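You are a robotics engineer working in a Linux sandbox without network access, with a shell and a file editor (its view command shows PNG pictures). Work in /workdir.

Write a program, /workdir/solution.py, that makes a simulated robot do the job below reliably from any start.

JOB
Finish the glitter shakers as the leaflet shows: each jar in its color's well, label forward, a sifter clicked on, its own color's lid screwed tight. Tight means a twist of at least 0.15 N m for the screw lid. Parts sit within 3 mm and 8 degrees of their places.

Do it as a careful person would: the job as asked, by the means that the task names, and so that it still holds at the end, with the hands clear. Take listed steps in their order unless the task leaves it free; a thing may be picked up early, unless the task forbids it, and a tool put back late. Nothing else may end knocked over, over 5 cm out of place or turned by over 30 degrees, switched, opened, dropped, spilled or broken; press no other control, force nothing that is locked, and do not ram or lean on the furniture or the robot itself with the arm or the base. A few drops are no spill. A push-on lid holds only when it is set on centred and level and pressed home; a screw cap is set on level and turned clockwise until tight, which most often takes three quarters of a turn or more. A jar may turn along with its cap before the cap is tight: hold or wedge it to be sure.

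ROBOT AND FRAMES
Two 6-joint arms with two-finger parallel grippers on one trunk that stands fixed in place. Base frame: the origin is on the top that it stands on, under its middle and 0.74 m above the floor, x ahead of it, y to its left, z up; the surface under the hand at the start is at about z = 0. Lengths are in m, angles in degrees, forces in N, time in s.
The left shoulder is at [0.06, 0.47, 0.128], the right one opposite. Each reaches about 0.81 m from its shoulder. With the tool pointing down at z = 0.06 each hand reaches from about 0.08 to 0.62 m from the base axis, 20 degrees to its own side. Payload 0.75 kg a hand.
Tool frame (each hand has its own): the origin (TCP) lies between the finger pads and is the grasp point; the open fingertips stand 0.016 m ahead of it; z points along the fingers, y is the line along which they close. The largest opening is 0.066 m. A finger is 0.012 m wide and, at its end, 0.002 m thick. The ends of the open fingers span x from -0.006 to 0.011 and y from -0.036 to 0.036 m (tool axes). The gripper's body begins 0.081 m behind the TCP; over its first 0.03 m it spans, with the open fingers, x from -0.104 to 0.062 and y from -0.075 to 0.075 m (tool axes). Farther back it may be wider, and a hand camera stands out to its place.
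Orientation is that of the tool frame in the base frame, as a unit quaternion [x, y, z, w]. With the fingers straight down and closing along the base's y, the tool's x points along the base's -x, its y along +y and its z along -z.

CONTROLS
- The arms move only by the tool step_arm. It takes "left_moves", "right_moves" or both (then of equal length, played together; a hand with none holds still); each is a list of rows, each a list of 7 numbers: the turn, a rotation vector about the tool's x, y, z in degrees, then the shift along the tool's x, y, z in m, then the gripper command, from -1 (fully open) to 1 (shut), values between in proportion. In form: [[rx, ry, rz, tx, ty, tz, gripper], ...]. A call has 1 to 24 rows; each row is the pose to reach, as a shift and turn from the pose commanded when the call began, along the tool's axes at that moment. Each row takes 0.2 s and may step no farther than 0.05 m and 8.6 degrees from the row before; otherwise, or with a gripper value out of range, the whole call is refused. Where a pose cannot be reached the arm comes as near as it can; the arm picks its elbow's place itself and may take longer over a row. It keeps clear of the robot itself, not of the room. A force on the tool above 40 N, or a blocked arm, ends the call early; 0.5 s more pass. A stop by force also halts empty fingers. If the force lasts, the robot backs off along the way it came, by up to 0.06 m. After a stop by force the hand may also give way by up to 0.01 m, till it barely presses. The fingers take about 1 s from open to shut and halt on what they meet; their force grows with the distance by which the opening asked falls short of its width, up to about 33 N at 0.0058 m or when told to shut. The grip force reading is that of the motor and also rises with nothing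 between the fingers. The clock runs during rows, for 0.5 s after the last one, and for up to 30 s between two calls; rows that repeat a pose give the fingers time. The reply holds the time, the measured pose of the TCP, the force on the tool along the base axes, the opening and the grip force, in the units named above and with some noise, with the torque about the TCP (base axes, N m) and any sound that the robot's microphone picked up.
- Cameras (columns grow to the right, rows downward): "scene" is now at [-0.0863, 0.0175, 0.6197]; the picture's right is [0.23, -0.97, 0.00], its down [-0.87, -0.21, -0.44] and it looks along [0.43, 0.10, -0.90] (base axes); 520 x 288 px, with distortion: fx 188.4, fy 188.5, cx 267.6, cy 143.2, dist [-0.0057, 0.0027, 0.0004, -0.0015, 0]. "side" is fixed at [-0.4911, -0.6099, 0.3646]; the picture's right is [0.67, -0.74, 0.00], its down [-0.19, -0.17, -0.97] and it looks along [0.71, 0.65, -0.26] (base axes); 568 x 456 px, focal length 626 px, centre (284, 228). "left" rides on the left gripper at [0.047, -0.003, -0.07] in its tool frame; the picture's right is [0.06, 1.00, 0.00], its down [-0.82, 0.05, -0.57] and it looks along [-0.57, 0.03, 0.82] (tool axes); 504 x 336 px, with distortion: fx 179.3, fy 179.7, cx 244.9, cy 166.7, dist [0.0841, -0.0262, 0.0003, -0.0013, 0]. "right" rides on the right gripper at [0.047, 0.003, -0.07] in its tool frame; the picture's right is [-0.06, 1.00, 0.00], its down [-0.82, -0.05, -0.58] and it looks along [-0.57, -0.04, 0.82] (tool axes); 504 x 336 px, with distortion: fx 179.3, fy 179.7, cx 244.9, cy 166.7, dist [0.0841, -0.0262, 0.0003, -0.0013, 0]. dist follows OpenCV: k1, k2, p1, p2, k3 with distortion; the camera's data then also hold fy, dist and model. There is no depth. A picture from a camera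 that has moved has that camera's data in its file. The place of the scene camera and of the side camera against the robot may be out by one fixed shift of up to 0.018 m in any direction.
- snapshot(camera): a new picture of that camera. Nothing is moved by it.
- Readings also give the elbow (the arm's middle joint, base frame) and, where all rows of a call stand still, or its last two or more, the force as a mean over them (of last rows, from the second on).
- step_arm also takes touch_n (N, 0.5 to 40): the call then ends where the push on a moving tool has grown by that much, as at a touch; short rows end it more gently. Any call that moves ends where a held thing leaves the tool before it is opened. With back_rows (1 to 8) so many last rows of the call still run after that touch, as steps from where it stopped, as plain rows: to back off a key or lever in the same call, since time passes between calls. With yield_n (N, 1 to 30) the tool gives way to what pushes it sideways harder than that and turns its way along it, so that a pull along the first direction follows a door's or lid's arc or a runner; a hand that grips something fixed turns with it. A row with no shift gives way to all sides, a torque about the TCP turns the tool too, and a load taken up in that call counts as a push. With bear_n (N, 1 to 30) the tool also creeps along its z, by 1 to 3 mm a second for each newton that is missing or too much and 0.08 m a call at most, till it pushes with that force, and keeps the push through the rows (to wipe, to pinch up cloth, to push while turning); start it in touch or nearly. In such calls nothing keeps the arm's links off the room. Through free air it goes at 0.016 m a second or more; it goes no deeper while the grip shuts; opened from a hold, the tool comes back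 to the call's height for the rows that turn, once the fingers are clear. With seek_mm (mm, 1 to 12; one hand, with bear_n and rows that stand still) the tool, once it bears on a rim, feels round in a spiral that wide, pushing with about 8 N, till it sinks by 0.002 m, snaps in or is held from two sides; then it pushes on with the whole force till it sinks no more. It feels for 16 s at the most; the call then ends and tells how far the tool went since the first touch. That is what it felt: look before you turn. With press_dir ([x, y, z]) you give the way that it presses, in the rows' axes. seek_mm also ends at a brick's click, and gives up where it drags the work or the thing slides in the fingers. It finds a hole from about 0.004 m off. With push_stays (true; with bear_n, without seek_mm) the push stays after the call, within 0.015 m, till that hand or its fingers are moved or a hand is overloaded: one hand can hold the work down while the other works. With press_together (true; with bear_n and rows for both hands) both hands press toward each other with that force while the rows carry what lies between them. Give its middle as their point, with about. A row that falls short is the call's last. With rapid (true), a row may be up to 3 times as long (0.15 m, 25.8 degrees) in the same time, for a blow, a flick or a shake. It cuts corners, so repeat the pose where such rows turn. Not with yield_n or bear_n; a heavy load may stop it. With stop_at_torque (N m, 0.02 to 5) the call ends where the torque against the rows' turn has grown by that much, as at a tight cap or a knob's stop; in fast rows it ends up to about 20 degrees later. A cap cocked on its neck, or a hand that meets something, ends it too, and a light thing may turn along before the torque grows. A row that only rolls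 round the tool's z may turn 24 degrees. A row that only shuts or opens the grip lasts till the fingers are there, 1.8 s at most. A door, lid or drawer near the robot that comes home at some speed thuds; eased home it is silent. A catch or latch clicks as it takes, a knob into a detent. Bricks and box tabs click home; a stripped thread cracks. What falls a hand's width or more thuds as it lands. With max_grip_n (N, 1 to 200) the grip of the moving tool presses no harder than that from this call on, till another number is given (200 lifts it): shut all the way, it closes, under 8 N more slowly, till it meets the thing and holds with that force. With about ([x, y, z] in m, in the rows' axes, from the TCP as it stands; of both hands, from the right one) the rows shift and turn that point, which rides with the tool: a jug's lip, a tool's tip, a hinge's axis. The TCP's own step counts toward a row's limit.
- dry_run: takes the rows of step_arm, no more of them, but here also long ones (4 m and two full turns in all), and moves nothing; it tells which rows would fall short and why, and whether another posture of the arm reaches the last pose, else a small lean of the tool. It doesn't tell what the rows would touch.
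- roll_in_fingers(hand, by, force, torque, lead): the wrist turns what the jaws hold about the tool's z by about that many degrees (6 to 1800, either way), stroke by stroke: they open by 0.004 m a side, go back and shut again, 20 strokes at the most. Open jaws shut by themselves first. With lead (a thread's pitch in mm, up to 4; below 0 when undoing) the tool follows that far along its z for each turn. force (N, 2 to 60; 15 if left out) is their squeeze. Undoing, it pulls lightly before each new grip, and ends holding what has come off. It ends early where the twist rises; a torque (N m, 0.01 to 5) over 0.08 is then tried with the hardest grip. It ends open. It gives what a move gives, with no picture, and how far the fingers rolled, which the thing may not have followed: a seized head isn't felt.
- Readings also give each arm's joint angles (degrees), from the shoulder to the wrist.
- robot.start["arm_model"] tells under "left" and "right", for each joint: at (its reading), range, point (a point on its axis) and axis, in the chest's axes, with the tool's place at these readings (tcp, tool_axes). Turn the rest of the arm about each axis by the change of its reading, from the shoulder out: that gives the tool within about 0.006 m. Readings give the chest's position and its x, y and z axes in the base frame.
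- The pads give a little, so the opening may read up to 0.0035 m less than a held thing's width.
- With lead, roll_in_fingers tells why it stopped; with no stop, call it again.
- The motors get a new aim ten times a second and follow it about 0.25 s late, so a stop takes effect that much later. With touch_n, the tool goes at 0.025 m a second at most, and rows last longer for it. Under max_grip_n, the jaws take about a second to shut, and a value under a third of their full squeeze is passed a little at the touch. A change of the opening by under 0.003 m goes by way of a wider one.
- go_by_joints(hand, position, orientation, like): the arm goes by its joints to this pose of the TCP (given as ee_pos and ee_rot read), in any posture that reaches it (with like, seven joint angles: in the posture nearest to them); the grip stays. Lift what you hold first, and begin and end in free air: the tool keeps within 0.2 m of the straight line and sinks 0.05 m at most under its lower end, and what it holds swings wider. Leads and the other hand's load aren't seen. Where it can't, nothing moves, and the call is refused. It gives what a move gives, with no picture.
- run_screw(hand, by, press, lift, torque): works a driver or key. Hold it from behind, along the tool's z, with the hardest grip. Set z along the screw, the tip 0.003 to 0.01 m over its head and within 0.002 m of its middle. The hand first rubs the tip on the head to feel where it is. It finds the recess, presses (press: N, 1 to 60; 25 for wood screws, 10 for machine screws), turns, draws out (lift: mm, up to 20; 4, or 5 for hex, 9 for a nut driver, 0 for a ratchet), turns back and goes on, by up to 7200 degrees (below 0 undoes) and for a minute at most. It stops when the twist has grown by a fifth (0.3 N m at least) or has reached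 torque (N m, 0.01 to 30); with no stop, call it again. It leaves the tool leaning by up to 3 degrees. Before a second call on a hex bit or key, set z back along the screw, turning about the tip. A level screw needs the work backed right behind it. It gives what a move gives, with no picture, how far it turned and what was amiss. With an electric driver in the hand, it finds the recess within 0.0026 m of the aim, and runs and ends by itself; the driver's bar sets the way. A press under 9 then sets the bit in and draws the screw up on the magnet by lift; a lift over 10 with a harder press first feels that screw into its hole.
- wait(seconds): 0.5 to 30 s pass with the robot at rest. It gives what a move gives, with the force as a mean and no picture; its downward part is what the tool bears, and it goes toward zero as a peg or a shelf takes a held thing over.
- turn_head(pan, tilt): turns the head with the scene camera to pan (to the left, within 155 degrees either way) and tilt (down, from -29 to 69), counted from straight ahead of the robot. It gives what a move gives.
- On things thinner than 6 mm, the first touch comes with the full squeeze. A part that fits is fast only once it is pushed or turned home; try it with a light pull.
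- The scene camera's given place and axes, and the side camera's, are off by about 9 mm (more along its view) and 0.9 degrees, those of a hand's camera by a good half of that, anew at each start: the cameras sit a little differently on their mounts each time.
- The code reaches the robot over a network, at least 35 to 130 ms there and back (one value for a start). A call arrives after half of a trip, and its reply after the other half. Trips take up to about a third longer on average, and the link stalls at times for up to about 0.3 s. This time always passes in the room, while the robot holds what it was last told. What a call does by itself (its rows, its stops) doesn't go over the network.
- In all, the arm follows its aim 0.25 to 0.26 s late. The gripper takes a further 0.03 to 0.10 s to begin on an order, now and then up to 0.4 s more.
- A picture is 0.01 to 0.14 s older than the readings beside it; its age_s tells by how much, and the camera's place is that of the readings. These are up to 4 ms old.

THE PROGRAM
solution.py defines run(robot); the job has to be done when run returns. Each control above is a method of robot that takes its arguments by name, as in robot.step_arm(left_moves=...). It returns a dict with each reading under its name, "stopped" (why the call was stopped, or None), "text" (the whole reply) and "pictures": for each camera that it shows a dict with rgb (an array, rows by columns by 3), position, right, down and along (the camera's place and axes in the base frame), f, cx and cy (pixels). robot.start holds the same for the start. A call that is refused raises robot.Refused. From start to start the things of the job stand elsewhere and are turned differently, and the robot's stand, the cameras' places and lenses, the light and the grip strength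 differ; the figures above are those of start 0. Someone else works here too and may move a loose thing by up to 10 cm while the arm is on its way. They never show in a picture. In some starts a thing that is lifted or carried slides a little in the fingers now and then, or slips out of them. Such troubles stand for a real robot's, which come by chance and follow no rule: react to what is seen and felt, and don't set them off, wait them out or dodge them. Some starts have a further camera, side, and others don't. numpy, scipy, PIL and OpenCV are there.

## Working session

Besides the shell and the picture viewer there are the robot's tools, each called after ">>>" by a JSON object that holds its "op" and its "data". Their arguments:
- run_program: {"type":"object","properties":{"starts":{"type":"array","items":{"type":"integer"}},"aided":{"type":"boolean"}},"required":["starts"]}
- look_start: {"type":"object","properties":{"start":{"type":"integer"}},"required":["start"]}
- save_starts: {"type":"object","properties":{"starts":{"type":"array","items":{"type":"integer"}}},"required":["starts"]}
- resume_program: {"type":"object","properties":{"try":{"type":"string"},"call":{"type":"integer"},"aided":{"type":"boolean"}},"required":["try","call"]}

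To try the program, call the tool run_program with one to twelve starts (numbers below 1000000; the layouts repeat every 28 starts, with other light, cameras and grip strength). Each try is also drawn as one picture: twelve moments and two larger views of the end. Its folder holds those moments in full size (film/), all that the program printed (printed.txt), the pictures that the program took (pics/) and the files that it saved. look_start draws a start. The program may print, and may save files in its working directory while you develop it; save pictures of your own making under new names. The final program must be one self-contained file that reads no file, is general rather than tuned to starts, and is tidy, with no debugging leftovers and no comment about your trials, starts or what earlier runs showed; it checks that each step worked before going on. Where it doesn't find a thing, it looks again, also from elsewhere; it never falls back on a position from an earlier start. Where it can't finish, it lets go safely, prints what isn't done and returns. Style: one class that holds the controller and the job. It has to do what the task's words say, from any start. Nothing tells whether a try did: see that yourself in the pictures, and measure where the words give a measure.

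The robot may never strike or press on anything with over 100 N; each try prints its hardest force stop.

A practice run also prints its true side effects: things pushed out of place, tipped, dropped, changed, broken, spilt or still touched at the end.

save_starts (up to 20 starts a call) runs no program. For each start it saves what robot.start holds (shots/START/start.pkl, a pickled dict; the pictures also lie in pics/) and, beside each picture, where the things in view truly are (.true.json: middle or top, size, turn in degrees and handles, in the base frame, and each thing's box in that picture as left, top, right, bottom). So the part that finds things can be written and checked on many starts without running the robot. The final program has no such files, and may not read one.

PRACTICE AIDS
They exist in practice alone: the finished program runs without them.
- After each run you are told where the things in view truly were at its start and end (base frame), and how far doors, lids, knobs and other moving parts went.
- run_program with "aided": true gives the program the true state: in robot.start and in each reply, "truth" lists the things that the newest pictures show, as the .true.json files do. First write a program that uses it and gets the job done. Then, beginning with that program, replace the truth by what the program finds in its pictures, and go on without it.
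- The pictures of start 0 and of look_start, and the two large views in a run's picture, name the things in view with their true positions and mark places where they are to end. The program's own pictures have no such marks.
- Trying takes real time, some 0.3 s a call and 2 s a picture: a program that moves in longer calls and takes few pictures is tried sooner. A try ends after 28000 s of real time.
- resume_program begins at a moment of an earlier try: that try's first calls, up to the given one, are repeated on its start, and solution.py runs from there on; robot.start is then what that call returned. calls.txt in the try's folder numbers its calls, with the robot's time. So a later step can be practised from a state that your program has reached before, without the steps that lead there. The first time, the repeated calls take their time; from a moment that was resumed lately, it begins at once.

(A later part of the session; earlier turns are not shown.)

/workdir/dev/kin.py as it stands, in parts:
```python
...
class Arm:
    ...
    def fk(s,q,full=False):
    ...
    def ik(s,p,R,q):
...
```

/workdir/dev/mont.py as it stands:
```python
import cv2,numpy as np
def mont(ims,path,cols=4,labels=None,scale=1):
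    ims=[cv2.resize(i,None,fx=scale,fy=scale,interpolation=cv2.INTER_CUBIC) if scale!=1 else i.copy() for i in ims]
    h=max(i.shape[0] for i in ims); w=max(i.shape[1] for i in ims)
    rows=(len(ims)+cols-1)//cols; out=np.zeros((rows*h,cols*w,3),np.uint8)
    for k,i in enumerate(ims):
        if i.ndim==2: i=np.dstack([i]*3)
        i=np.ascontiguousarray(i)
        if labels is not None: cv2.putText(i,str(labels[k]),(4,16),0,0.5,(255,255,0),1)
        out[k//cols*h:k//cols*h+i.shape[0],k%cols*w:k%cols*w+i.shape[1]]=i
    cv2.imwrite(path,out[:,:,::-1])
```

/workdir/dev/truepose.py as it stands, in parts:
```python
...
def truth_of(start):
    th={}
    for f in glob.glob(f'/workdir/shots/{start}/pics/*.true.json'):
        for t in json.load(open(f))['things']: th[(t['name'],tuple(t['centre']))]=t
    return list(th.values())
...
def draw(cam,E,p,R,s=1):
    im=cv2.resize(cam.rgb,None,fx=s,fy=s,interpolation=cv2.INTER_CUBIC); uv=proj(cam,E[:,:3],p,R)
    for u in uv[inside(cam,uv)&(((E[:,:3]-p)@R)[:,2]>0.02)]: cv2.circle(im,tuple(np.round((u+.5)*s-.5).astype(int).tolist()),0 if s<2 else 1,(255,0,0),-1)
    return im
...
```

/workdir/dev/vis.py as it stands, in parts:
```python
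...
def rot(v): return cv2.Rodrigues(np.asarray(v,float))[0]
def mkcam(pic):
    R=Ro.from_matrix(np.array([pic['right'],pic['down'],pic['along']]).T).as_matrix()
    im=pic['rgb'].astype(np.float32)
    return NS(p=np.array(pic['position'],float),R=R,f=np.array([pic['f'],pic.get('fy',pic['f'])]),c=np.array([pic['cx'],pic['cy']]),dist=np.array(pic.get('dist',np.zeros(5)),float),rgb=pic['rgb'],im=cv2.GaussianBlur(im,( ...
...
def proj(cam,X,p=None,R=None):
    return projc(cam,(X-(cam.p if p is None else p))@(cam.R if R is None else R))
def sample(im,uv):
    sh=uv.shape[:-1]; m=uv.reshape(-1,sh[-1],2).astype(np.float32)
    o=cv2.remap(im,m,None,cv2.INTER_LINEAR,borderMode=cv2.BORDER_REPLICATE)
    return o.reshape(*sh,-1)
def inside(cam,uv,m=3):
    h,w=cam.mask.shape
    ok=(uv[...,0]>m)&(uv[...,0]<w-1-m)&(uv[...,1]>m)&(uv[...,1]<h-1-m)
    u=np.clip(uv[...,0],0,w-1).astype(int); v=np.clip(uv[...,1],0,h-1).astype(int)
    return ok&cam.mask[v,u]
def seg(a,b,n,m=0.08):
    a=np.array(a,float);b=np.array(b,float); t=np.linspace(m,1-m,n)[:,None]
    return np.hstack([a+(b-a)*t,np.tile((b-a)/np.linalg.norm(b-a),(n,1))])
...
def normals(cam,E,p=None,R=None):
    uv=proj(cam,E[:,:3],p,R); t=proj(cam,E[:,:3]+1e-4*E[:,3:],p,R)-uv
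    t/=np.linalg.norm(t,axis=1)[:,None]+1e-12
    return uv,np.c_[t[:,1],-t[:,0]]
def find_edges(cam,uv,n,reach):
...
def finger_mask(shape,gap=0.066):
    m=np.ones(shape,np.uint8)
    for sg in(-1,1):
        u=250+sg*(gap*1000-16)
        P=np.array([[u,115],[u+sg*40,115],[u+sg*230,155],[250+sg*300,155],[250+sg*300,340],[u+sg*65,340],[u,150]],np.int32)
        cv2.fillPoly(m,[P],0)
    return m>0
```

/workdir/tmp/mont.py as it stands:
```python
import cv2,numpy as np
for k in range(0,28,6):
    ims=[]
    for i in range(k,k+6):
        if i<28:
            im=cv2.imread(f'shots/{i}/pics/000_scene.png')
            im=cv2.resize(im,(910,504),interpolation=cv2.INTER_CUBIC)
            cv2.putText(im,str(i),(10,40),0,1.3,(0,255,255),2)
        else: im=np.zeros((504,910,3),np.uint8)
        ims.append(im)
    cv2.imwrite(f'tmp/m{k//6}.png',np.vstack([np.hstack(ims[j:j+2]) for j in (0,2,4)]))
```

```bash
cd /workdir; cat > dev/ba3.py <<'E'
import sys; sys.path.insert(0,'/workdir/dev')
from truepose import *
import kin
np.set_printoptions(precision=2,suppress=True,linewidth=200)
def setup(c,h):
    a=c.arm[h]; O=[o for o in c.obs if o.hand==h]
    # camera in tool
    Ts=[]
    for o in O:
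        o.q=np.radians(np.array(o.read[h+'_joint angles'])[kin.J]); p,R=a.fk(o.q); Ts.append((R.T@(o.cam.p-p),R.T@o.cam.R))
    pc=np.mean([t[0] for t in Ts],0); Rc=Ro.from_matrix([t[1] for t in Ts]).mean().as_matrix()
    for o in O:
        Rt=o.cam.R@Rc.T; pt=o.cam.p-Rt@pc; o.q=a.ik(pt,Rt,o.q); _,_,o.P,o.A=a.fk(o.q,True); o.Rt=Rt;o.pt=pt
        o.qc=a.ik(*o.cmd[h],o.q)
        o.e=np.r_[(o.p-o.cam.p)*1e3,Ro.from_matrix(o.R@o.cam.R.T).as_rotvec(degrees=True)]
        o.Jq=np.vstack([np.cross(o.A,o.cam.p-o.P).T*1e3*np.pi/180,o.A.T])
        # gravity torque
        masses=[(1,0.8,o.P[1]*.4+o.P[2]*.6),(2,0.35,(o.P[2]+o.P[3])/2),(3,0.42,(o.P[3]+o.P[4])/2),(4,0.12,o.P[4]*.4+o.P[5]*.6),(5,0.5,o.P[5]*.8+.2*pt)]
        o.tau=np.array([sum(m*o.A[j]@np.cross(x-o.P[j],[0,0,-9.81]) for k,m,x in masses if k>=j) for j in range(6)])
    return O
def design(o,parts):
    cols=[]
    Z=np.zeros((3,3))
    for p in parts:
        if p=='off': cols.append((o.Jq,3))
        if p=='camp': cols.append((np.vstack([o.Rt,Z]),6))
        if p=='camr': cols.append((np.vstack([Z,o.Rt]),2))
        if p=='flex': cols.append(((o.Jq*o.tau)[:,[1,2,4]],1))
        if p=='lash': cols.append((o.Jq*np.tanh(np.degrees(o.qc-o.q)/0.1),0.5))
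        if p=='base': cols.append((np.vstack([np.eye(3),Z]),5))
        if p=='baser': cols.append((np.vstack([np.cross(np.eye(3)[:2],o.cam.p-o.P[0]).T*17.45,np.eye(3)[:,:2]]),1))
        if p=='gain': cols.append((o.Jq*(o.q-np.radians([45,10,70,0,95,0])),1))
        if p=='sin': cols.append((np.hstack([o.Jq*np.sin(o.q),o.Jq*np.cos(o.q)]),1))
    return np.hstack([c for c,s in cols]),np.concatenate([np.full(c.shape[1],s) for c,s in cols])
def fit(O,parts,verbose=False):
    S=design(O[0],parts)[1]; w=np.ones(len(O))
    for it in range(5):
        H=np.diag(1/S**2.);b=0
        for o,ww in zip(O,w):
            D=design(o,parts)[0]; o.W=np.linalg.inv(o.C+np.diag([.2]*3+[.05]*3)**2)
            H=H+ww*D.T@o.W@D;b=b+ww*D.T@o.W@o.e
        x=np.linalg.solve(H,b); R=np.array([o.e-design(o,parts)[0]@x for o in O]); chi=np.array([r@o.W@r for r,o in zip(R,O)]); w=1/(1+chi/60)
    print(parts,'medchi',np.median(chi).round(1),'mad',1.48*np.median(abs(R),0)); print('    x',x)
    if verbose:
        for o,r in zip(O,R): print(o.i,o.tag,r,np.sqrt(np.diag(o.C)),np.degrees(o.qc-o.q))
    return x
if __name__=='__main__':
  for st in(0,5,24):
    c=pickle.load(open(f'/workdir/tmp/obs{st}b.pkl','rb'))
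    for h in('left','right'):
        O=setup(c,h); print('==',st,h,len(O))
        for parts in(['off','camp','camr'],['off','camp','camr','flex'],['off','camp','camr','flex','lash'],['off','camp','camr','flex','lash','base']): fit(O,parts)
E
python3 dev/ba3.py
```

```text
== 0 left 14
['off', 'camp', 'camr'] medchi 12.5 mad [0.78 0.7  0.92 0.11 0.17 0.06]
    x [-0.71 -0.29  0.01  1.62  0.1   1.9  -3.85 -3.88  9.81 -0.13 -0.75 -0.47]
['off', 'camp', 'camr', 'flex'] medchi 8.8 mad [1.14 0.8  0.51 0.15 0.17 0.07]
    x [-0.73 -0.63 -0.56  1.65  0.11  1.87 -4.06 -3.81  9.94 -0.15 -0.7  -0.46  0.05  0.2   0.36]
['off', 'camp', 'camr', 'flex', 'lash'] medchi 9.1 mad [1.04 0.72 0.37 0.14 0.16 0.08]
    x [-0.72 -0.71 -0.58  1.65  0.2   1.87 -4.05 -3.77 10.4  -0.12 -0.7  -0.46  0.06  0.18  0.52  0.01 -0.02  0.03 -0.01 -0.02 -0.  ]
['off', 'camp', 'camr', 'flex', 'lash', 'base'] medchi 3.5 mad [0.47 0.48 0.33 0.1  0.16 0.08]
    x [-0.78  0.18 -0.63  1.64 -0.28  1.82 -4.08 -3.61  7.99 -0.12 -0.72 -0.46 -0.    0.16  0.02  0.01 -0.02  0.04  0.02  0.01  0.   -1.74  2.31  0.95]
== 0 right 38
['off', 'camp', 'camr'] medchi 10.5 mad [0.57 0.59 0.59 0.13 0.12 0.04]
    x [-0.27 -0.41 -0.01  1.76 -0.41  0.14  4.76  1.2   0.82  0.23 -0.56 -0.02]
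['off', 'camp', 'camr', 'flex'] medchi 9.1 mad [0.58 0.53 0.54 0.11 0.12 0.04]
    x [-0.27 -0.5  -0.31  1.75 -0.35  0.14  4.63  1.23  0.97  0.22 -0.55 -0.03  0.01  0.1   1.71]
['off', 'camp', 'camr', 'flex', 'lash'] medchi 7.9 mad [0.52 0.54 0.5  0.11 0.12 0.05]
    x [-0.28 -0.51 -0.19  1.76 -0.36  0.13  4.64  1.24  0.89  0.23 -0.56 -0.03  0.01  0.06  1.67 -0.01 -0.01 -0.01  0.03 -0.    0.01]
['off', 'camp', 'camr', 'flex', 'lash', 'base'] medchi 5.0 mad [0.46 0.3  0.44 0.09 0.13 0.05]
    x [-0.47  0.19 -0.7   1.74 -0.41 -0.    4.75  1.2   0.01  0.2  -0.55 -0.09 -0.04  0.09  1.26 -0.01 -0.01 -0.01  0.03  0.    0.01 -2.27 -1.15 -0.19]
== 5 left 26
['off', 'camp', 'camr'] medchi 6.7 mad [0.48 0.82 0.54 0.2  0.15 0.05]
    x [ 0.57  0.3  -0.39 -1.77  0.57 -0.48 -0.99 -0.06  0.63  0.15 -0.17  0.22]
['off', 'camp', 'camr', 'flex'] medchi 7.1 mad [0.5  0.79 0.55 0.19 0.16 0.05]
    x [ 0.57  0.27 -0.47 -1.77  0.56 -0.48 -1.01 -0.08  0.59  0.15 -0.16  0.22  0.    0.03 -0.13]
['off', 'camp', 'camr', 'flex', 'lash'] medchi 6.0 mad [0.53 0.68 0.54 0.16 0.17 0.04]
    x [ 0.58  0.23 -0.73 -1.78  0.53 -0.48 -1.04 -0.08  0.45  0.15 -0.16  0.22  0.01  0.12 -0.13  0.01 -0.    0.02  0.03  0.03 -0.01]
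['off', 'camp', 'camr', 'flex', 'lash', 'base'] medchi 6.0 mad [0.47 0.4  0.53 0.16 0.18 0.05]
    x [ 0.65  0.51 -0.58 -1.76  0.29 -0.42 -0.98 -0.16  2.84  0.15 -0.16  0.21 -0.01  0.1   0.3   0.01  0.    0.02  0.02  0.03 -0.01  0.23  0.9   4.07]
== 5 right 38
['off', 'camp', 'camr'] medchi 12.6 mad [0.65 0.87 0.9  0.1  0.12 0.07]
    x [-0.03 -0.73  0.51  1.58 -1.11 -2.83  4.24 -0.31 -5.86 -0.21 -0.07 -1.21]
['off', 'camp', 'camr', 'flex'] medchi 9.9 mad [0.68 0.9  0.62 0.12 0.09 0.08]
    x [-0.03 -0.94  0.06  1.57 -1.09 -2.83  3.99 -0.28 -5.63 -0.2  -0.03 -1.21  0.03  0.15  0.63]
['off', 'camp', 'camr', 'flex', 'lash'] medchi 10.4 mad [0.62 0.76 0.71 0.13 0.09 0.08]
    x [-0.05 -0.97  0.36  1.59 -1.1  -2.83  4.02 -0.22 -5.61 -0.2  -0.01 -1.22  0.03  0.08  0.56  0.02 -0.01  0.08 -0.04  0.02  0.02]
['off', 'camp', 'camr', 'flex', 'lash', 'base'] medchi 5.4 mad [0.32 0.32 0.5  0.07 0.12 0.06]
    x [-0.55  0.1  -0.24  1.48 -1.11 -3.19  3.97 -0.47 -5.84 -0.27 -0.06 -1.36 -0.05  0.04  1.1   0.01 -0.    0.04 -0.01  0.02  0.02 -5.24 -0.72  0.75]
== 24 left 25
['off', 'camp', 'camr'] medchi 16.2 mad [0.81 0.97 0.81 0.13 0.12 0.06]
    x [ 0.43  0.73 -0.24 -1.83  0.01  0.07 -2.32 -3.4  -3.15 -0.67  0.24  0.29]
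['off', 'camp', 'camr', 'flex'] medchi 8.8 mad [0.88 0.63 0.4  0.14 0.16 0.05]
    x [ 0.45  1.2  -0.48 -1.84  0.08  0.07 -2.05 -3.24 -3.01 -0.6   0.2   0.28 -0.06  0.02 -1.65]
['off', 'camp', 'camr', 'flex', 'lash'] medchi 7.9 mad [1.04 0.59 0.42 0.13 0.16 0.03]
    x [ 0.45  1.17 -0.27 -1.85  0.07  0.07 -2.05 -3.23 -3.06 -0.59  0.2   0.28 -0.06 -0.05 -1.64  0.02 -0.01 -0.02  0.02 -0.   -0.01]
['off', 'camp', 'camr', 'flex', 'lash', 'base'] medchi 4.8 mad [0.61 0.39 0.31 0.07 0.1  0.04]
    x [ 0.51  0.18  0.61 -1.84  0.37  0.14 -2.31 -3.59  2.06 -0.66  0.23  0.28  0.01 -0.21 -0.06  0.   -0.01 -0.01  0.02 -0.   -0.02  1.99 -2.43  2.46]
== 24 right 28
['off', 'camp', 'camr'] medchi 6.8 mad [0.71 0.88 0.41 0.15 0.16 0.05]
    x [ 0.59  0.46 -0.27 -1.45 -0.26 -4.   -3.97 -6.16  3.56  0.24 -0.18 -1.24]
['off', 'camp', 'camr', 'flex'] medchi 6.5 mad [0.69 0.89 0.41 0.15 0.16 0.05]
    x [ 0.59  0.47 -0.47 -1.45 -0.26 -4.   -3.94 -6.16  3.55  0.24 -0.18 -1.24 -0.    0.06 -0.14]
['off', 'camp', 'camr', 'flex', 'lash'] medchi 6.4 mad [0.66 0.9  0.47 0.15 0.16 0.04]
    x [ 0.59  0.46 -0.83 -1.46 -0.23 -4.   -3.93 -6.16  3.66  0.24 -0.18 -1.24  0.    0.19 -0.07 -0.    0.    0.06 -0.01 -0.    0.  ]
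['off', 'camp', 'camr', 'flex', 'lash', 'base'] medchi 6.0 mad [0.51 0.41 0.31 0.17 0.16 0.04]
    x [ 0.56 -0.    0.05 -1.45 -0.14 -4.02 -4.14 -6.24  4.59  0.26 -0.18 -1.24  0.03 -0.03  0.2  -0.01 -0.    0.02 -0.05 -0.    0.01  0.41  1.45  0.09]
```

```bash
cd /workdir; cat > tmp/fr.py <<'E'
import sys; sys.path.insert(0,'/workdir/dev')
from truepose import *
import kin
np.set_printoptions(precision=2,suppress=True,linewidth=200)
for st in(5,24):
  D=pickle.load(open(f'/workdir/runs/004_start{st}/data.pkl','rb'))
  for h in('right',) if st==5 else ('left',):
    a=kin.Arm(D['start'],h); qp=None
    for l in D['log']:
        if l['cam']!=h: continue
        q=np.radians(np.array(l['read'][h+'_joint angles'])[kin.J]); qc=a.ik(*l['cmd'][h],q)
        if qp is not None and (l['tag']=='pose' or st==5): print(l['tag'][0],np.sign(np.round(qc-qp,3)).astype(int),np.degrees(qc-q),(l['cmd'][h][0]-l['read'][h+'_ee_pos'])*1000,np.degrees(q).round(0))
        qp=qc
E
python3 tmp/fr.py | head -64
cat > tmp/reach.py <<'E'
import sys; sys.path.insert(0,'/workdir/dev')
from truepose import *
S=np.array([[.06,.47],[.06,-.47]])
for st in range(28):
    T=truth_of(st); c=[t for t in T if t['name']=='shaker caddy'][0]; a=np.radians(c['yaw'])
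    W=[np.array(c['centre'][:2])+0.072*(i-1.5)*np.array([np.cos(a),np.sin(a)]) for i in range(4)]
    f=lambda p:(np.linalg.norm(S-p,axis=1)*1000).round().astype(int)
    odd=[(t['name'][:3],t['centre'][:2],f(t['centre'][:2]).tolist()) for t in T if t['name'] in('sifter','screw lid','glitter jar') and (f(t['centre'][:2]).min()>570 or f(t['centre'][:2]).min()<170 or np.hypot(*t['centre'][:2])<0.11)]
    print(st,[f(w).tolist() for w in W],odd)
E
python3 tmp/reach.py
```

```text
f [0 0 0 0 0 0] [-0.15 -0.22 -0.34  0.1  -0.09 -0.1 ] [ 0.6 -0.4  2.6] [-29. -33. 114.  -0.  99.   1.]
f [0 0 0 0 0 0] [-0.25 -0.22 -0.34  0.1  -0.09 -0.  ] [ 0.5 -0.5  2.5] [-29. -33. 114.  -0.  99.   1.]
p [ 1  1 -1  0 -1  1] [ 0.26 -0.06 -0.73  0.01 -0.37  0.23] [1.37 4.16 4.19] [ 54. -11. 108.   0.  85.  18.]
h [0 0 0 0 0 0] [ 0.06 -1.16 -0.23  0.01 -0.17  0.13] [-0.53  0.36  7.29] [ 54. -10. 107.   0.  85.  18.]
h [0 0 0 0 0 0] [-0.14 -0.06 -1.03  0.01 -0.07 -0.27] [3.27 2.86 5.39] [ 54. -11. 108.   0.  85.  18.]
h [0 0 0 0 0 0] [-0.14 -1.16 -0.23  0.01 -0.07 -0.27] [ 0.37 -0.64  7.29] [ 54. -10. 107.   0.  85.  18.]
h [0 0 0 0 0 0] [ 0.36  0.04 -0.83  0.01 -0.07  0.23] [0.47 3.66 4.09] [ 54. -11. 108.   0.  85.  18.]
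p [-1  1 -1  0  1  1] [-0.04 -0.33 -0.57  0.03 -0.06  0.28] [1.44 0.58 5.53] [48.  5. 86.  0. 90. 41.]
p [ 1  1 -1  1  1 -1] [ 0.05 -0.69 -0.26  0.18 -0.19 -0.37] [-0.33  0.97  8.78] [ 72.  44.  37.   8.  91. -70.]
p [-1 -1  1 -1 -1  1] [-0.15 -1.65 -0.29 -0.09 -0.02 -0.09] [ 0.56 -1.24 13.2 ] [66. 15. 78.  0. 90. 12.]
p [-1 -1  1  0 -1  1] [-0.09 -0.85 -0.34  0.02  0.02  0.04] [ 0.21 -0.45  5.85] [ 42. -14. 109.   0.  86.  35.]
h [0 0 0 0 0 0] [ 0.01 -0.25 -0.84  0.02  0.32  0.04] [1.21 1.45 5.75] [ 42. -14. 110.   0.  86.  35.]
h [0 0 0 0 0 0] [-0.29 -1.05 -0.24  0.02  0.22 -0.36] [-0.09 -1.85  6.55] [ 42. -14. 109.   0.  86.  35.]
h [0 0 0 0 0 0] [ 0.11 -0.25 -0.84  0.02  0.22  0.14] [1.41 2.15 5.65] [ 42. -14. 110.   0.  86.  35.]
h [0 0 0 0 0 0] [ 0.01 -0.35 -0.14  0.02 -0.18 -0.06] [0.61 0.35 2.35] [ 42. -14. 109.   0.  86.  35.]
p [ 1  1 -1  0 -1  1] [-0.05 -0.31 -0.67  0.04 -0.31  0.49] [1.43 3.3  6.27] [66. 20. 79.  0. 83. 77.]
p [ 1  1 -1 -1  1 -1] [ 0.12 -0.27 -0.71 -0.18  0.12 -0.19] [-0.05  2.12  6.2 ] [ 77.  25.  68. -16.  92. -13.]
p [-1 -1  1  1 -1 -1] [ 0.01 -1.37  0.2   0.05 -0.44 -0.13] [-0.71 -0.15  7.4 ] [  43.   -3.  101.   -0.   84. -108.]
p [ 1  1 -1  1 -1  1] [ 0.1  -0.43 -0.64  0.1  -0.28  0.25] [0.94 3.43 5.91] [57. 13. 90. -0. 79.  3.]
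p [ 1  1 -1 -1  1 -1] [-0.01  2.24 -6.91 -0.06  3.38 -0.18] [-0.12  0.11 12.21] [ 74.  51.  18.   0. 113. -74.]
h [ 0 -1  1  0 -1  0] [ 0.09  0.73 -6.16 -0.15  2.94  0.42] [-0.82  0.61 23.01] [ 74.  51.  20.   0. 111. -75.]
h [ 0  1 -1  0  1  0] [  0.19   6.42 -15.8   -0.16   7.79   0.21] [-0.72  2.71 14.91] [ 74.  48.  24.   0. 110. -74.]
h [ 0 -1  1  0 -1  0] [  0.19   8.94 -22.11  -0.16  10.58   0.22] [ 1.28 10.11 23.61] [ 74.  44.  33.   0. 105. -74.]
h [ 0 -1  1  0 -1  0] [  0.39   8.6  -18.29  -0.05   8.71   0.42] [-0.42 11.51  9.01] [ 74.  43.  33.   0. 105. -75.]
p [-1 -1  1 -1 -1  1] [-0.11 -1.13 -0.1  -0.09 -0.09  0.3 ] [ 0.75 -1.31  5.96] [ 56.  -5. 106.  -2.  95.  93.]
p [-1 -1  1  1 -1 -1] [-0.2  -0.78 -0.2   0.05 -0.1  -0.25] [0.99 0.24 4.25] [ 49. -19. 125.  -0.  75. -60.]
p [ 1  1 -1  0  1 -1] [ 0.15 -0.18 -0.98 -0.05  0.27  0.05] [0.33 3.3  6.09] [ 70.  14.  85.   0.  82. -89.]
p [-1 -1  1  0  1  1] [-0.06 -0.92 -0.02 -0.04 -0.03  0.23] [-0.69 -1.05  3.43] [ 35. -26. 121.   0.  86. -51.]
p [ 1  1 -1 -1  1 -1] [-0.01 -0.25 -0.8  -0.29  0.08 -0.04] [1.56 1.7  6.76] [  73.   29.   61.  -16.   95. -109.]
h [0 0 0 0 0 0] [-0.21 -0.35 -0.3  -0.29 -0.22 -0.04] [2.76 0.7  5.16] [  73.   29.   61.  -16.   95. -109.]
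h [0 0 0 0 0 0] [-0.21 -1.85 -0.4  -0.29 -0.12  0.06] [ 2.66 -0.8  17.56] [  73.   30.   61.  -16.   95. -109.]
h [0 0 0 0 0 0] [ 0.09 -0.15 -1.2  -0.29  0.38  0.06] [0.56 2.3  7.76] [  72.   29.   62.  -16.   95. -109.]
h [0 0 0 0 0 0] [-0.01 -0.35 -0.2  -0.29 -0.22  0.16] [1.46 0.6  4.26] [  73.   29.   61.  -16.   95. -109.]
p [-1 -1 -1  1  1  1] [-0.09 -1.8  -0.91  0.02  0.25  0.39] [ 0.81 -0.4  19.85] [60. 27. 60.  0. 96. 30.]
p [ 1 -1  1  0 -1 -1] [ 0.04 -1.45 -0.19  0.1  -0.21 -0.38] [-0.15  1.37 10.87] [63.  9. 97. -0. 76.  2.]
p [-1  1 -1  0  1  1] [-0.28 -0.22 -1.06  0.21  0.32  0.23] [ 1.57 -0.72  7.02] [ 59.  45.  24.  -0. 112.  15.]
p [ 1 -1  1 -1 -1  1] [ 0.2  -0.69 -0.11 -0.24 -0.11  0.29] [0.58 0.5  2.98] [ 59. -18. 128. -13.  82.  66.]
p [-1  1 -1  1  1 -1] [-0.25 -0.16 -0.81  0.37  0.2  -0.42] [1.54 1.17 5.6 ] [ 50.   7.  84.  -0.  90. -34.]
h [0 0 0 0 0 0] [-0.15 -1.56 -0.21  0.27 -0.2  -0.22] [-0.96 -0.63 11.9 ] [ 50.   8.  84.  -0.  90. -34.]
h [0 0 0 0 0 0] [-0.45 -0.46 -0.71  0.27  0.1  -0.62] [ 2.34 -0.13  6.5 ] [ 50.   7.  84.  -0.  90. -33.]
h [0 0 0 0 0 0] [-0.45 -1.86  0.09  0.27 -0.2  -0.72] [-0.16 -3.43 12.1 ] [ 50.   8.  83.  -0.  90. -33.]
h [0 0 0 0 0 0] [-0.15 -0.26 -0.81  0.27  0.2  -0.22] [0.84 1.27 6.  ] [ 50.   7.  84.  -0.  90. -34.]
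p [ 1 -1  1  1 -1  1] [ 0.24 -0.94 -0.19  0.01 -0.12  0.07] [-0.04  1.52  5.75] [ 52. -11. 120.   0.  72.  14.]
p [ 1  1  1  1 -1  1] [ 0.05  0.04 -0.11  0.04 -0.15  0.36] [ 0.61 -0.88  0.22] [ 34. -21. 126.   0.  76. 116.]
p [ 1  1 -1 -1  1 -1] [-0.05 -0.12 -1.08  0.08  0.34 -0.65] [ 0.71 -1.9   6.37] [ 67.  12.  77.  -0.  92. -23.]
p [-1 -1  1 -1 -1  1] [-0.07 -0.9  -0.04 -0.17 -0.16  0.18] [0.85 0.75 4.42] [ 60. -18. 121. -11.  74.  -2.]
p [ 1  1 -1  1  1 -1] [ 0.1  -0.5  -0.57  0.16 -0.11 -0.15] [-0.51 -1.39  7.04] [ 73.  28.  54.  -0.  99. -57.]
p [-1 -1  1  1 -1  1] [-0.03 -0.59 -0.09 -0.06 -0.2   0.19] [-0.12  0.05  2.87] [ 32. -24. 113.   0.  92.  58.]
p [ 1  1 -1  0 -1  1] [ 0.04 -0.64 -0.43 -0.06 -0.46  0.32] [ 0.81 -2.49  7.87] [ 66.  30.  62.   0.  90. 122.]
p [ 1 -1  1 -1 -1 -1] [ 0.05 -1.33 -0.12  0.06 -0.07 -0.54] [-0.67  0.42  8.63] [  71.    1.   98.   -0.   82. -113.]
p [-1 -1  1  0  1  1] [-0.17 -1.17  0.19  0.16 -0.1   0.28] [-1.27  1.26  5.09] [ 40. -13. 110.  -0.  84. -63.]
p [ 1  1 -1  1  1  1] [ 0.1  -0.29 -0.79 -0.06  0.19  0.23] [ 0.68 -2.04  6.29] [54. 14. 80.  0. 87. 66.]
p [-1 -1  1  1  1  1] [-0.1  -0.85 -0.05  0.12  0.3   0.12] [-1.35  1.52  3.93] [ 51. -14. 111.   5.  96.  70.]
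p [ 1  1 -1 -1 -1 -1] [ 0.12 -0.37 -0.72 -0.03 -0.34 -0.31] [ 1.51 -3.78  6.6 ] [  54.   18.   79.    0.   85. -128.]
p [-1 -1  1  0  1  1] [-0.15 -1.43  0.1   0.06 -0.05  0.24] [-1.03  2.36  7.26] [ 48.  -4.  98.  -0.  88. -57.]
p [ 1  1 -1  1  1  1] [ 0.25 -0.28 -0.71 -0.03  0.09  0.42] [-0.21 -2.52  4.91] [ 60.  -1.  95.   4.  97. 118.]
p [-1  1 -1 -1 -1 -1] [-0.21 -0.27 -0.87 -0.03  0.01 -0.39] [ 2.5  -1.2   7.05] [  56.   22.   66.    0.   93. -123.]
p [-1 -1  1  1 -1  1] [ 0.02 -0.84 -0.16 -0.05 -0.12 -0.04] [-0.51  0.56  4.88] [ 34. -16. 109.   0.  88. 100.]
p [ 1  1 -1 -1  1 -1] [ 0.09 -0.41 -0.79 -0.04  0.01  0.07] [ 0.06 -0.63  7.85] [ 65.  40.  32.   0. 109. -75.]
p [ 1  1 -1  0  1 -1] [ 0.11  2.14 -6.17  0.06  2.99 -0.16] [ 0.03 -2.49  9.53] [  66.   52.   18.   -0.  111. -128.]
p [ 1 -1  1  1 -1  1] [ 0.06 -1.58 -0.03  0.03 -0.25  0.17] [-0.18 -0.73 12.19] [68. 14. 89.  0. 79. 34.]
0 [[374, 653], [445, 613], [517, 579], [589, 552]] [('gli', [0.086, 0.04], [431, 511])]
1 [[512, 601], [475, 568], [447, 542], [429, 525]] [('sif', [0.066, -0.071], [541, 399])]
2 [[539, 435], [559, 462], [588, 499], [623, 542]] [('scr', [0.634, -0.279], [944, 605])]
3 [[399, 698], [454, 633], [514, 568], [577, 506]] [('scr', [0.457, -0.014], [626, 605])]
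4 [[510, 486], [477, 554], [453, 623], [439, 693]] []
5 [[382, 665], [443, 598], [506, 532], [572, 467]] []
6 [[472, 595], [537, 533], [603, 474], [671, 419]] []
7 [[341, 662], [407, 595], [475, 528], [544, 463]] [('gli', [0.141, 0.358], [138, 832]), ('sif', [0.099, -0.331], [802, 144])]
8 [[413, 684], [469, 618], [530, 554], [593, 493]] [('sif', [0.473, -0.055], [668, 585]), ('sif', [0.638, -0.208], [891, 635])]
9 [[474, 626], [413, 627], [356, 636], [305, 653]] [('gli', [0.222, 0.439], [165, 923])]
10 [[365, 585], [390, 591], [426, 606], [470, 629]] []
11 [[413, 684], [469, 618], [530, 554], [593, 493]] [('scr', [0.47, -0.01], [631, 616]), ('scr', [0.614, -0.219], [884, 608])]
12 [[568, 560], [501, 611], [435, 665], [371, 723]] [('scr', [0.561, -0.189], [828, 574])]
13 [[338, 603], [355, 607], [384, 619], [424, 639]] [('sif', [0.583, -0.218], [864, 581]), ('scr', [0.177, -0.386], [864, 144]), ('sif', [0.035, -0.32], [790, 152])]
14 [[408, 629], [471, 562], [535, 495], [602, 431]] [('scr', [0.209, -0.42], [902, 157]), ('scr', [0.01, -0.327], [799, 151])]
15 [[454, 646], [512, 580], [572, 517], [635, 456]] [('gli', [0.214, 0.457], [155, 940])]
16 [[342, 713], [400, 645], [462, 578], [526, 512]] [('sif', [0.004, -0.079], [552, 395]), ('sif', [0.162, -0.341], [817, 164])]
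17 [[479, 587], [541, 521], [605, 458], [670, 397]] [('sif', [0.183, -0.458], [936, 124])]
18 [[507, 609], [456, 592], [411, 583], [375, 582]] [('scr', [0.163, -0.359], [835, 151])]
19 [[355, 651], [420, 581], [487, 513], [555, 446]] [('scr', [0.066, 0.078], [392, 548])]
20 [[399, 665], [362, 640], [338, 623], [328, 614]] [('gli', [0.406, 0.016], [571, 597]), ('sif', [0.468, 0.026], [603, 642])]
21 [[443, 625], [403, 603], [374, 590], [357, 586]] [('gli', [0.186, 0.567], [159, 1045])]
22 [[335, 721], [393, 654], [455, 587], [520, 522]] [('scr', [0.562, -0.178], [820, 581]), ('scr', [0.12, -0.336], [808, 147])]
23 [[370, 572], [379, 582], [401, 601], [435, 627]] [('gli', [0.168, 0.379], [141, 856]), ('gli', [0.223, 0.504], [167, 988])]
24 [[376, 730], [429, 663], [488, 598], [549, 535]] [('sif', [0.443, -0.019], [621, 592])]
25 [[509, 581], [569, 517], [632, 455], [696, 397]] [('gli', [0.431, 0.035], [572, 627]), ('sif', [0.463, -0.034], [645, 594]), ('sif', [0.125, -0.361], [834, 127])]
26 [[477, 607], [539, 544], [604, 485], [670, 429]] [('gli', [0.465, 0.007], [615, 626]), ('gli', [0.096, -0.012], [483, 459]), ('sif', [0.208, -0.519], [1000, 156]), ('scr', [0.059, -0.31], [780, 160])]
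27 [[402, 680], [461, 614], [522, 551], [587, 489]] [('gli', [0.11, 0.327], [151, 799]), ('gli', [0.479, -0.01], [637, 622]), ('scr', [0.654, -0.226], [915, 642])]
```

```bash
cd /workdir
cat > tmp/fing.py <<'E'
import sys; sys.path.insert(0,'/workdir/dev')
from truepose import *
ims=[]
for st in(0,5,24):
  D=pickle.load(open(f'/workdir/runs/004_start{st}/data.pkl','rb'))
  for h in('left','right'):
    A=np.array([l['pic']['rgb'] for l in D['log'] if l['cam']==h and l['tag']=='pose'])
    ims.append(np.percentile(A,75,axis=0).astype(np.uint8)[100:260,110:390])
mont(ims,'/workdir/tmp/a.png',2,None,3)
im=cv2.imread('/workdir/shots/0/pics/000_side.png')[:170,240:568]; im2=cv2.imread('/workdir/shots/9/pics/000_side.png'); im3=cv2.imread('/workdir/shots/2/pics/000_side.png')
f=lambda x:(np.clip((x[:,:,::-1]/255.)**0.55,0,1)*255).astype(np.uint8)
mont([f(im2),f(im3)],'/workdir/tmp/b.png',2,None,1.6)
E
python3 tmp/fing.py
```

```text
(no output)
```

View /workdir/tmp/a.png

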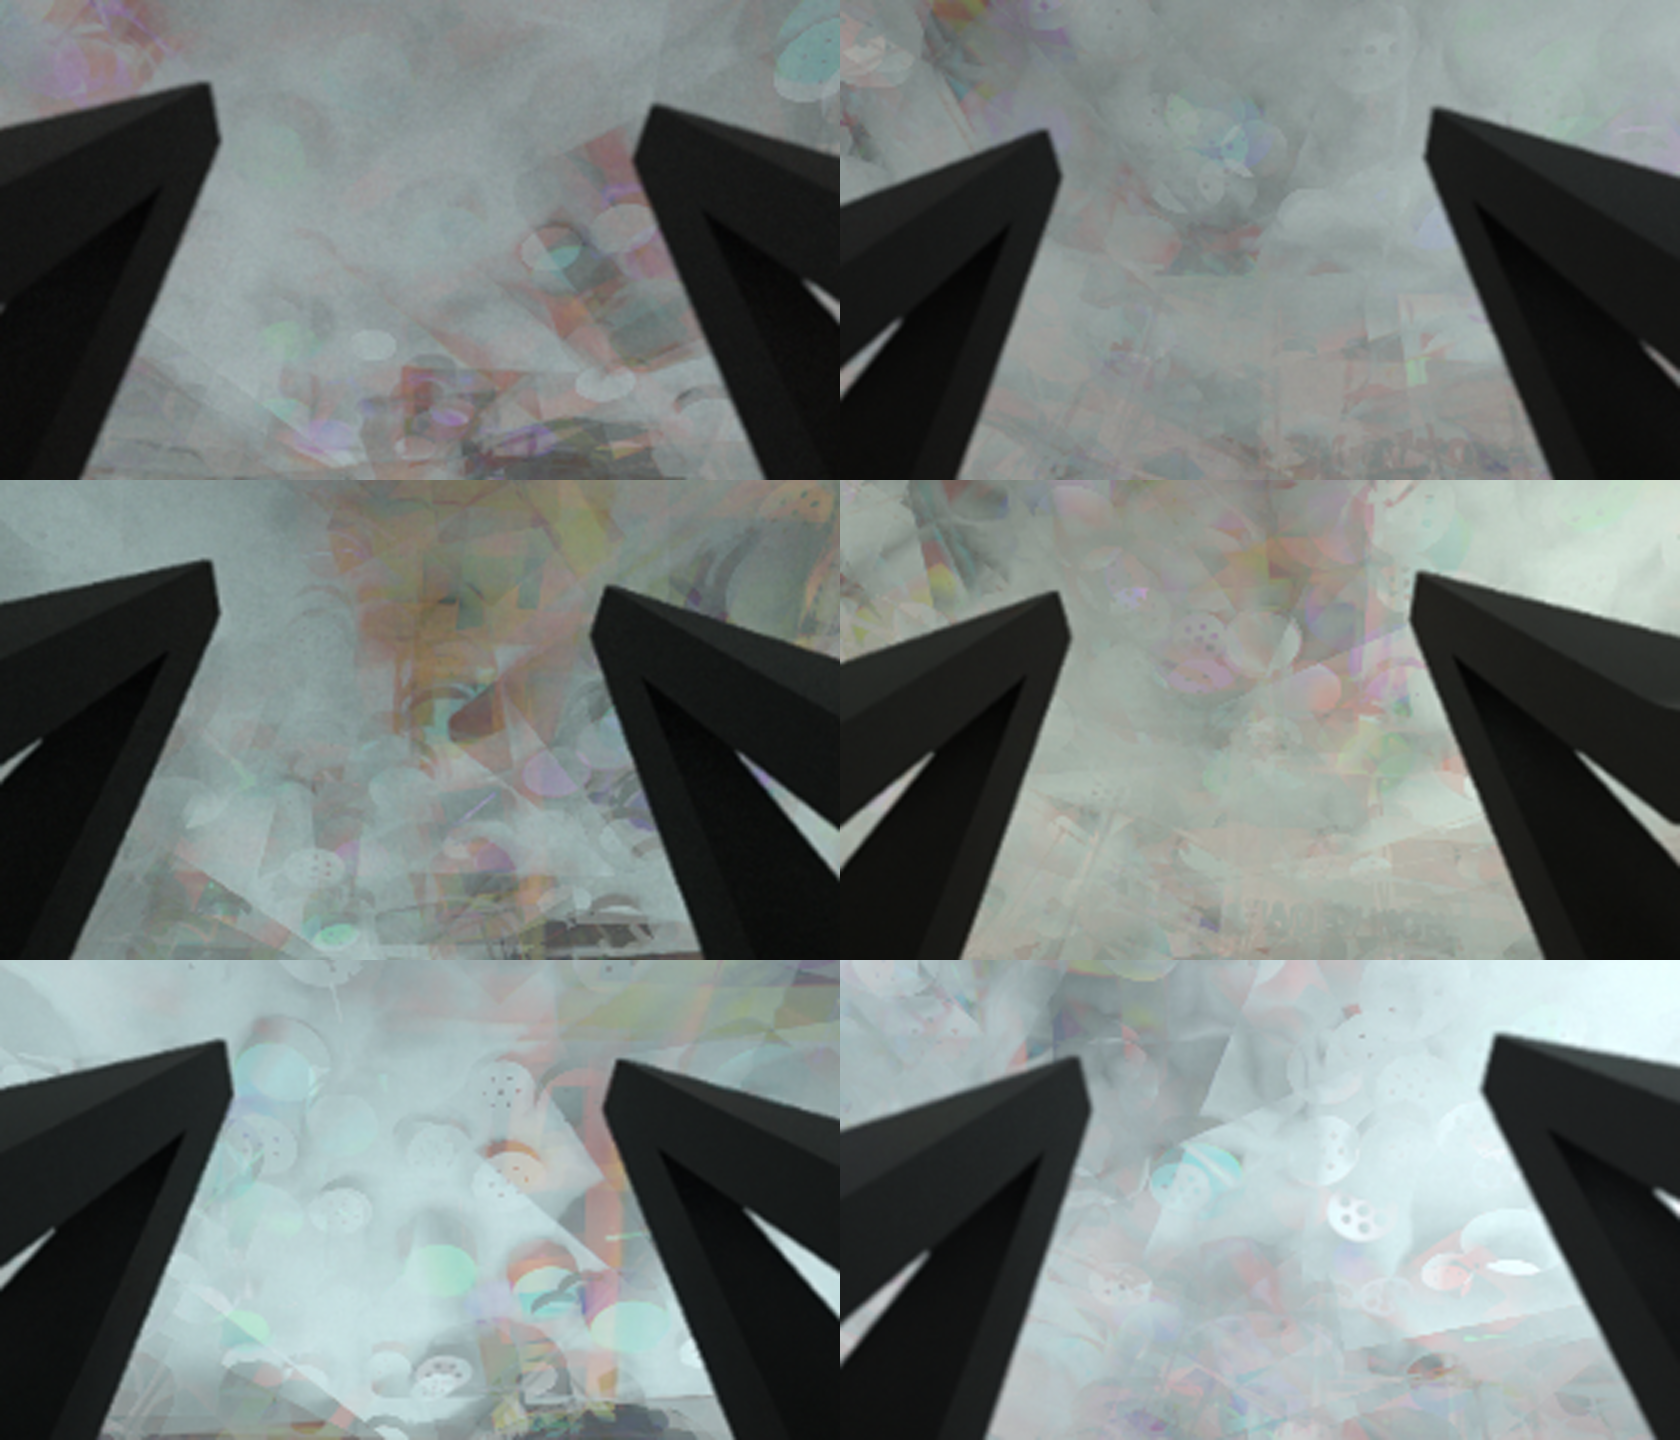

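View /workdir/tmp/b.png

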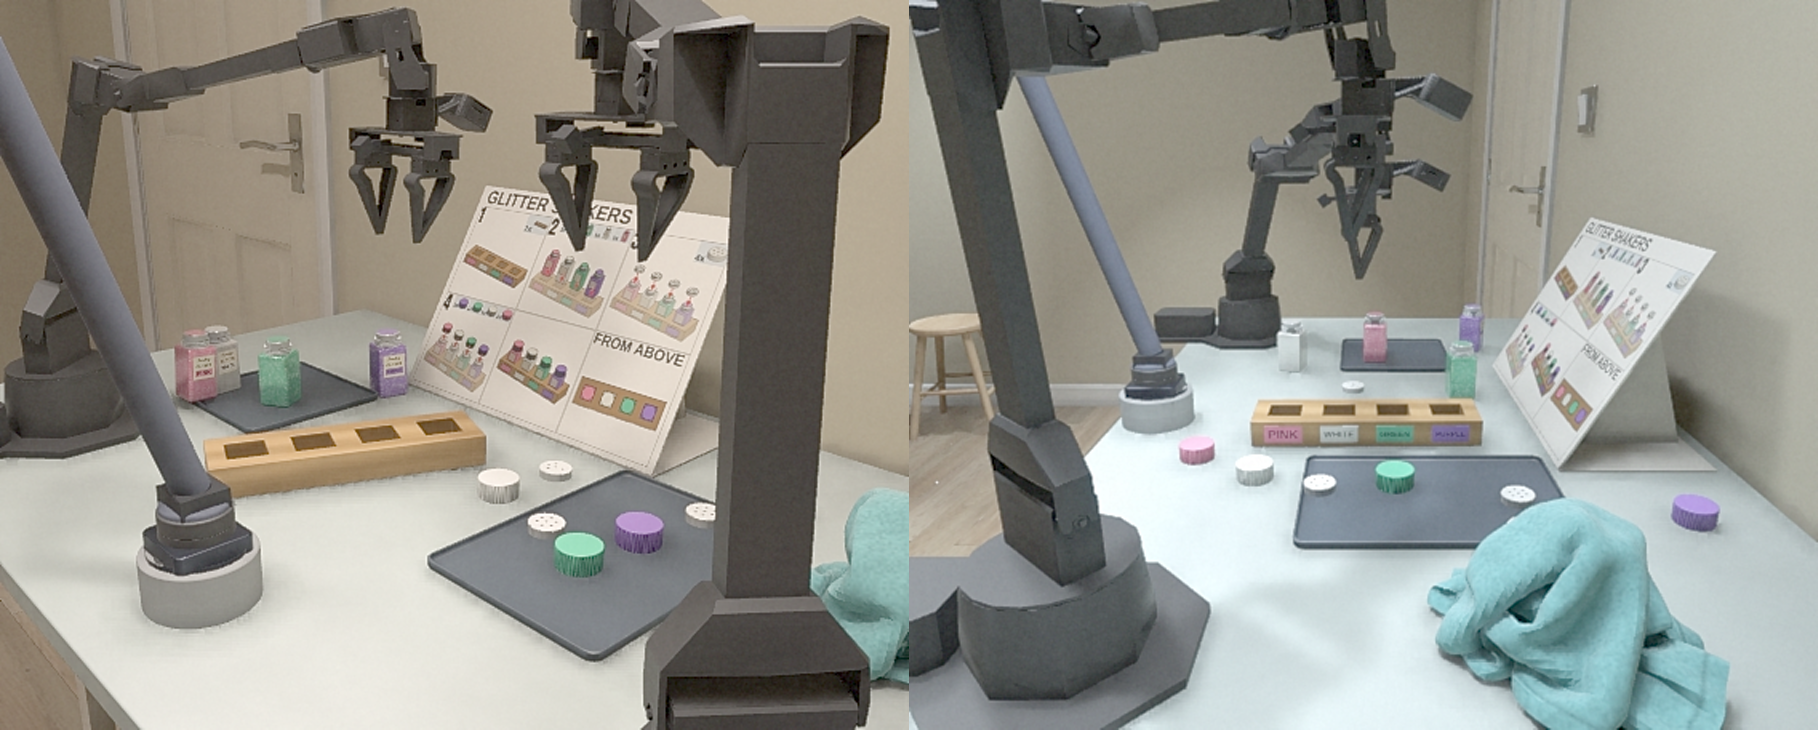

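```bash
cd /workdir; cat > tmp/fing2.py <<'E'
import sys; sys.path.insert(0,'/workdir/dev')
from truepose import *
from ba3 import *
from scipy.optimize import least_squares
def fmodel(m,gap):
    A=np.array([m[0],m[1],m[2]])*1e-3;B=np.array([m[3],m[4],m[5]])*1e-3
    E=[]
    for sg in(-1,1):
        f=lambda P:np.array([P[0],sg*(P[1]+gap/2),P[2]])
        E+= [seg(f(A),f(A+np.array([m[6],m[7],-20])*1e-3),12,0.1),seg(f(A),f(B),5,0.2),seg(f(B),f(B+np.array([m[8],m[9],-20])*1e-3),12,0.1)]
    return np.vstack(E)
m0=np.array([6,2,16,-6,0,16,4,7,-3,0.])
data=[];cams=[]
for st in(0,5,24):
  D=pickle.load(open(f'/workdir/runs/004_start{st}/data.pkl','rb')); c=pickle.load(open(f'/workdir/tmp/obs{st}b.pkl','rb'))
  for h in('left','right'):
    O=setup(c,h); x=fit(O,['off','camp','camr','base']); o=O[0]
    pc=o.Rt.T@(o.cam.p-o.pt)+x[6:9]*1e-3; Rc=rot(np.radians(x[9:12]))@o.Rt.T@o.cam.R
    L=[l for l in D['log'] if l['cam']==h]
    A=np.array([l['pic']['rgb'] for l in L if l['tag']=='pose'])
    k=len(cams); cams.append((pc,Rc))
    for rgb,gap in((np.percentile(A,75,axis=0),L[5]['read'][h+'_finger_gap']),(L[0]['pic']['rgb'],L[0]['read'][h+'_finger_gap'])):
        cam=mkcam({**L[0]['pic'],'rgb':rgb.astype(np.uint8)}); data.append([k,cam,gap])
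def cp(v,k):
    d=v[10+4*k:14+4*k]; Rz=rot([0,0,np.radians(d[3])]); return Rz@(cams[k][0]+d[:3]*1e-3),Rz@cams[k][1]
v=np.r_[m0,np.zeros(24)]
for reach in(14,10,6,3,2,2):
    for d in data:
        uv,n=normals(d[1],fmodel(v,d[2]),*cp(v,d[0])); off,g=find_edges(d[1],uv,n,reach); d[3:]=[uv+off[:,None]*n,n,g>15]
    def res(v):
        r=[((proj(cam,fmodel(v,gap)[:,:3],*cp(v,k))-t)*n).sum(1)*ok/0.3 for k,cam,gap,t,n,ok in data]
        return np.r_[np.concatenate(r),(v[:10]-m0)/[3,3,.2,3,.3,.3,5,5,5,5],v[10:]/np.tile([.4,.4,5,1],6)]
    v=least_squares(res,v,loss='soft_l1').x
    print(v[:10],np.median(abs(res(v)))*.3)
print(v[10:].reshape(6,4),[d[2] for d in data])
mont([draw(d[1],fmodel(v,d[2]),*cp(v,d[0]),3)[330:630,450:1100] for d in data[:6]],'/workdir/tmp/a.png',2)
E
python3 tmp/fing2.py | grep -v -E "medchi|^    x"
```

```text
[ 8.85  0.47 16.18 -1.94  0.23 12.99  3.22 10.38 -6.42  1.53] 0.12175912266865277
[ 9.04  0.08 16.07 -0.9  -0.16 15.81  3.39 10.74 -7.25  2.03] 0.07554862286664091
[ 9.11  0.03 16.11 -0.92 -0.18 15.64  3.35 10.91 -7.29  2.05] 0.0695396343380823
[ 9.1   0.04 16.11 -0.92 -0.19 15.61  3.35 10.9  -7.29  2.05] 0.07040852657264418
[ 9.11  0.03 16.11 -0.93 -0.18 15.62  3.36 10.88 -7.27  2.04] 0.0711082285904486
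[ 9.1   0.04 16.12 -0.93 -0.18 15.6   3.38 10.81 -7.3   2.05] 0.07295446018026468
[[-0.18 -0.08  2.63  0.86]
 [-1.06  0.12  3.01  0.28]
 [ 0.11  0.3  -1.58 -0.4 ]
 [-0.5   1.05  1.79  1.21]
 [ 0.54  0.21 -2.53  0.13]
 [ 0.66 -1.45  1.32  1.06]] [0.0659, 0.033, 0.0659, 0.033, 0.0661, 0.0331, 0.0655, 0.0331, 0.0659, 0.0331, 0.0659, 0.0331]
```

```bash
cd /workdir; cat > tmp/face.py <<'E'
import sys; sys.path.insert(0,'/workdir/dev')
from truepose import *
ims=[];lab=[]
for st in(0,5,24):
  D=pickle.load(open(f'/workdir/runs/004_start{st}/data.pkl','rb')); c=pickle.load(open(f'/workdir/tmp/obs{st}b.pkl','rb'))
  for t in c.T:
    if t['name']!='glitter jar': continue
    best=[]
    for o in c.obs:
        if o.tag!='pose': continue
        cam=mkcam(D['log'][o.i]['pic']); cam.mask=finger_mask(cam.mask.shape)
        R=rot([0,0,np.radians(t['yaw'])]); c0=np.array([*t['centre'][:2],t['foot_top_z'][0]])
        x,z=np.meshgrid(np.arange(-.03,.03,.00025),np.arange(.08,-.005,-.00025))
        X=np.dstack([x,0*x-.0205,z])@R.T+c0; v=o.p-X[170,120]; cs=v@(-R[:,1])/np.linalg.norm(v)
        uv=proj(cam,X,o.p,o.R)
        if inside(cam,uv[40:-40,40:-40]).mean()>0.95 and cs>0.2 and v@o.R[:,2]<0: best.append((cs/np.linalg.norm(v)**2,sample(cam.rgb,uv).copy()))
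    if best:
        im=max(best,key=lambda b:b[0])[1]; im=(np.clip((im/255.)**.7,0,1)*255).astype(np.uint8)
        for zz in range(0,81,10): im[min(339,(80-zz)*4),::8]=(255,0,0)
        for xx in range(-20,21,10): im[::8,120+xx*4]=(255,0,0)
        ims.append(im)
mont(ims,'/workdir/tmp/a.png',6)
E
python3 tmp/face.py
```

```text
(no output)
```

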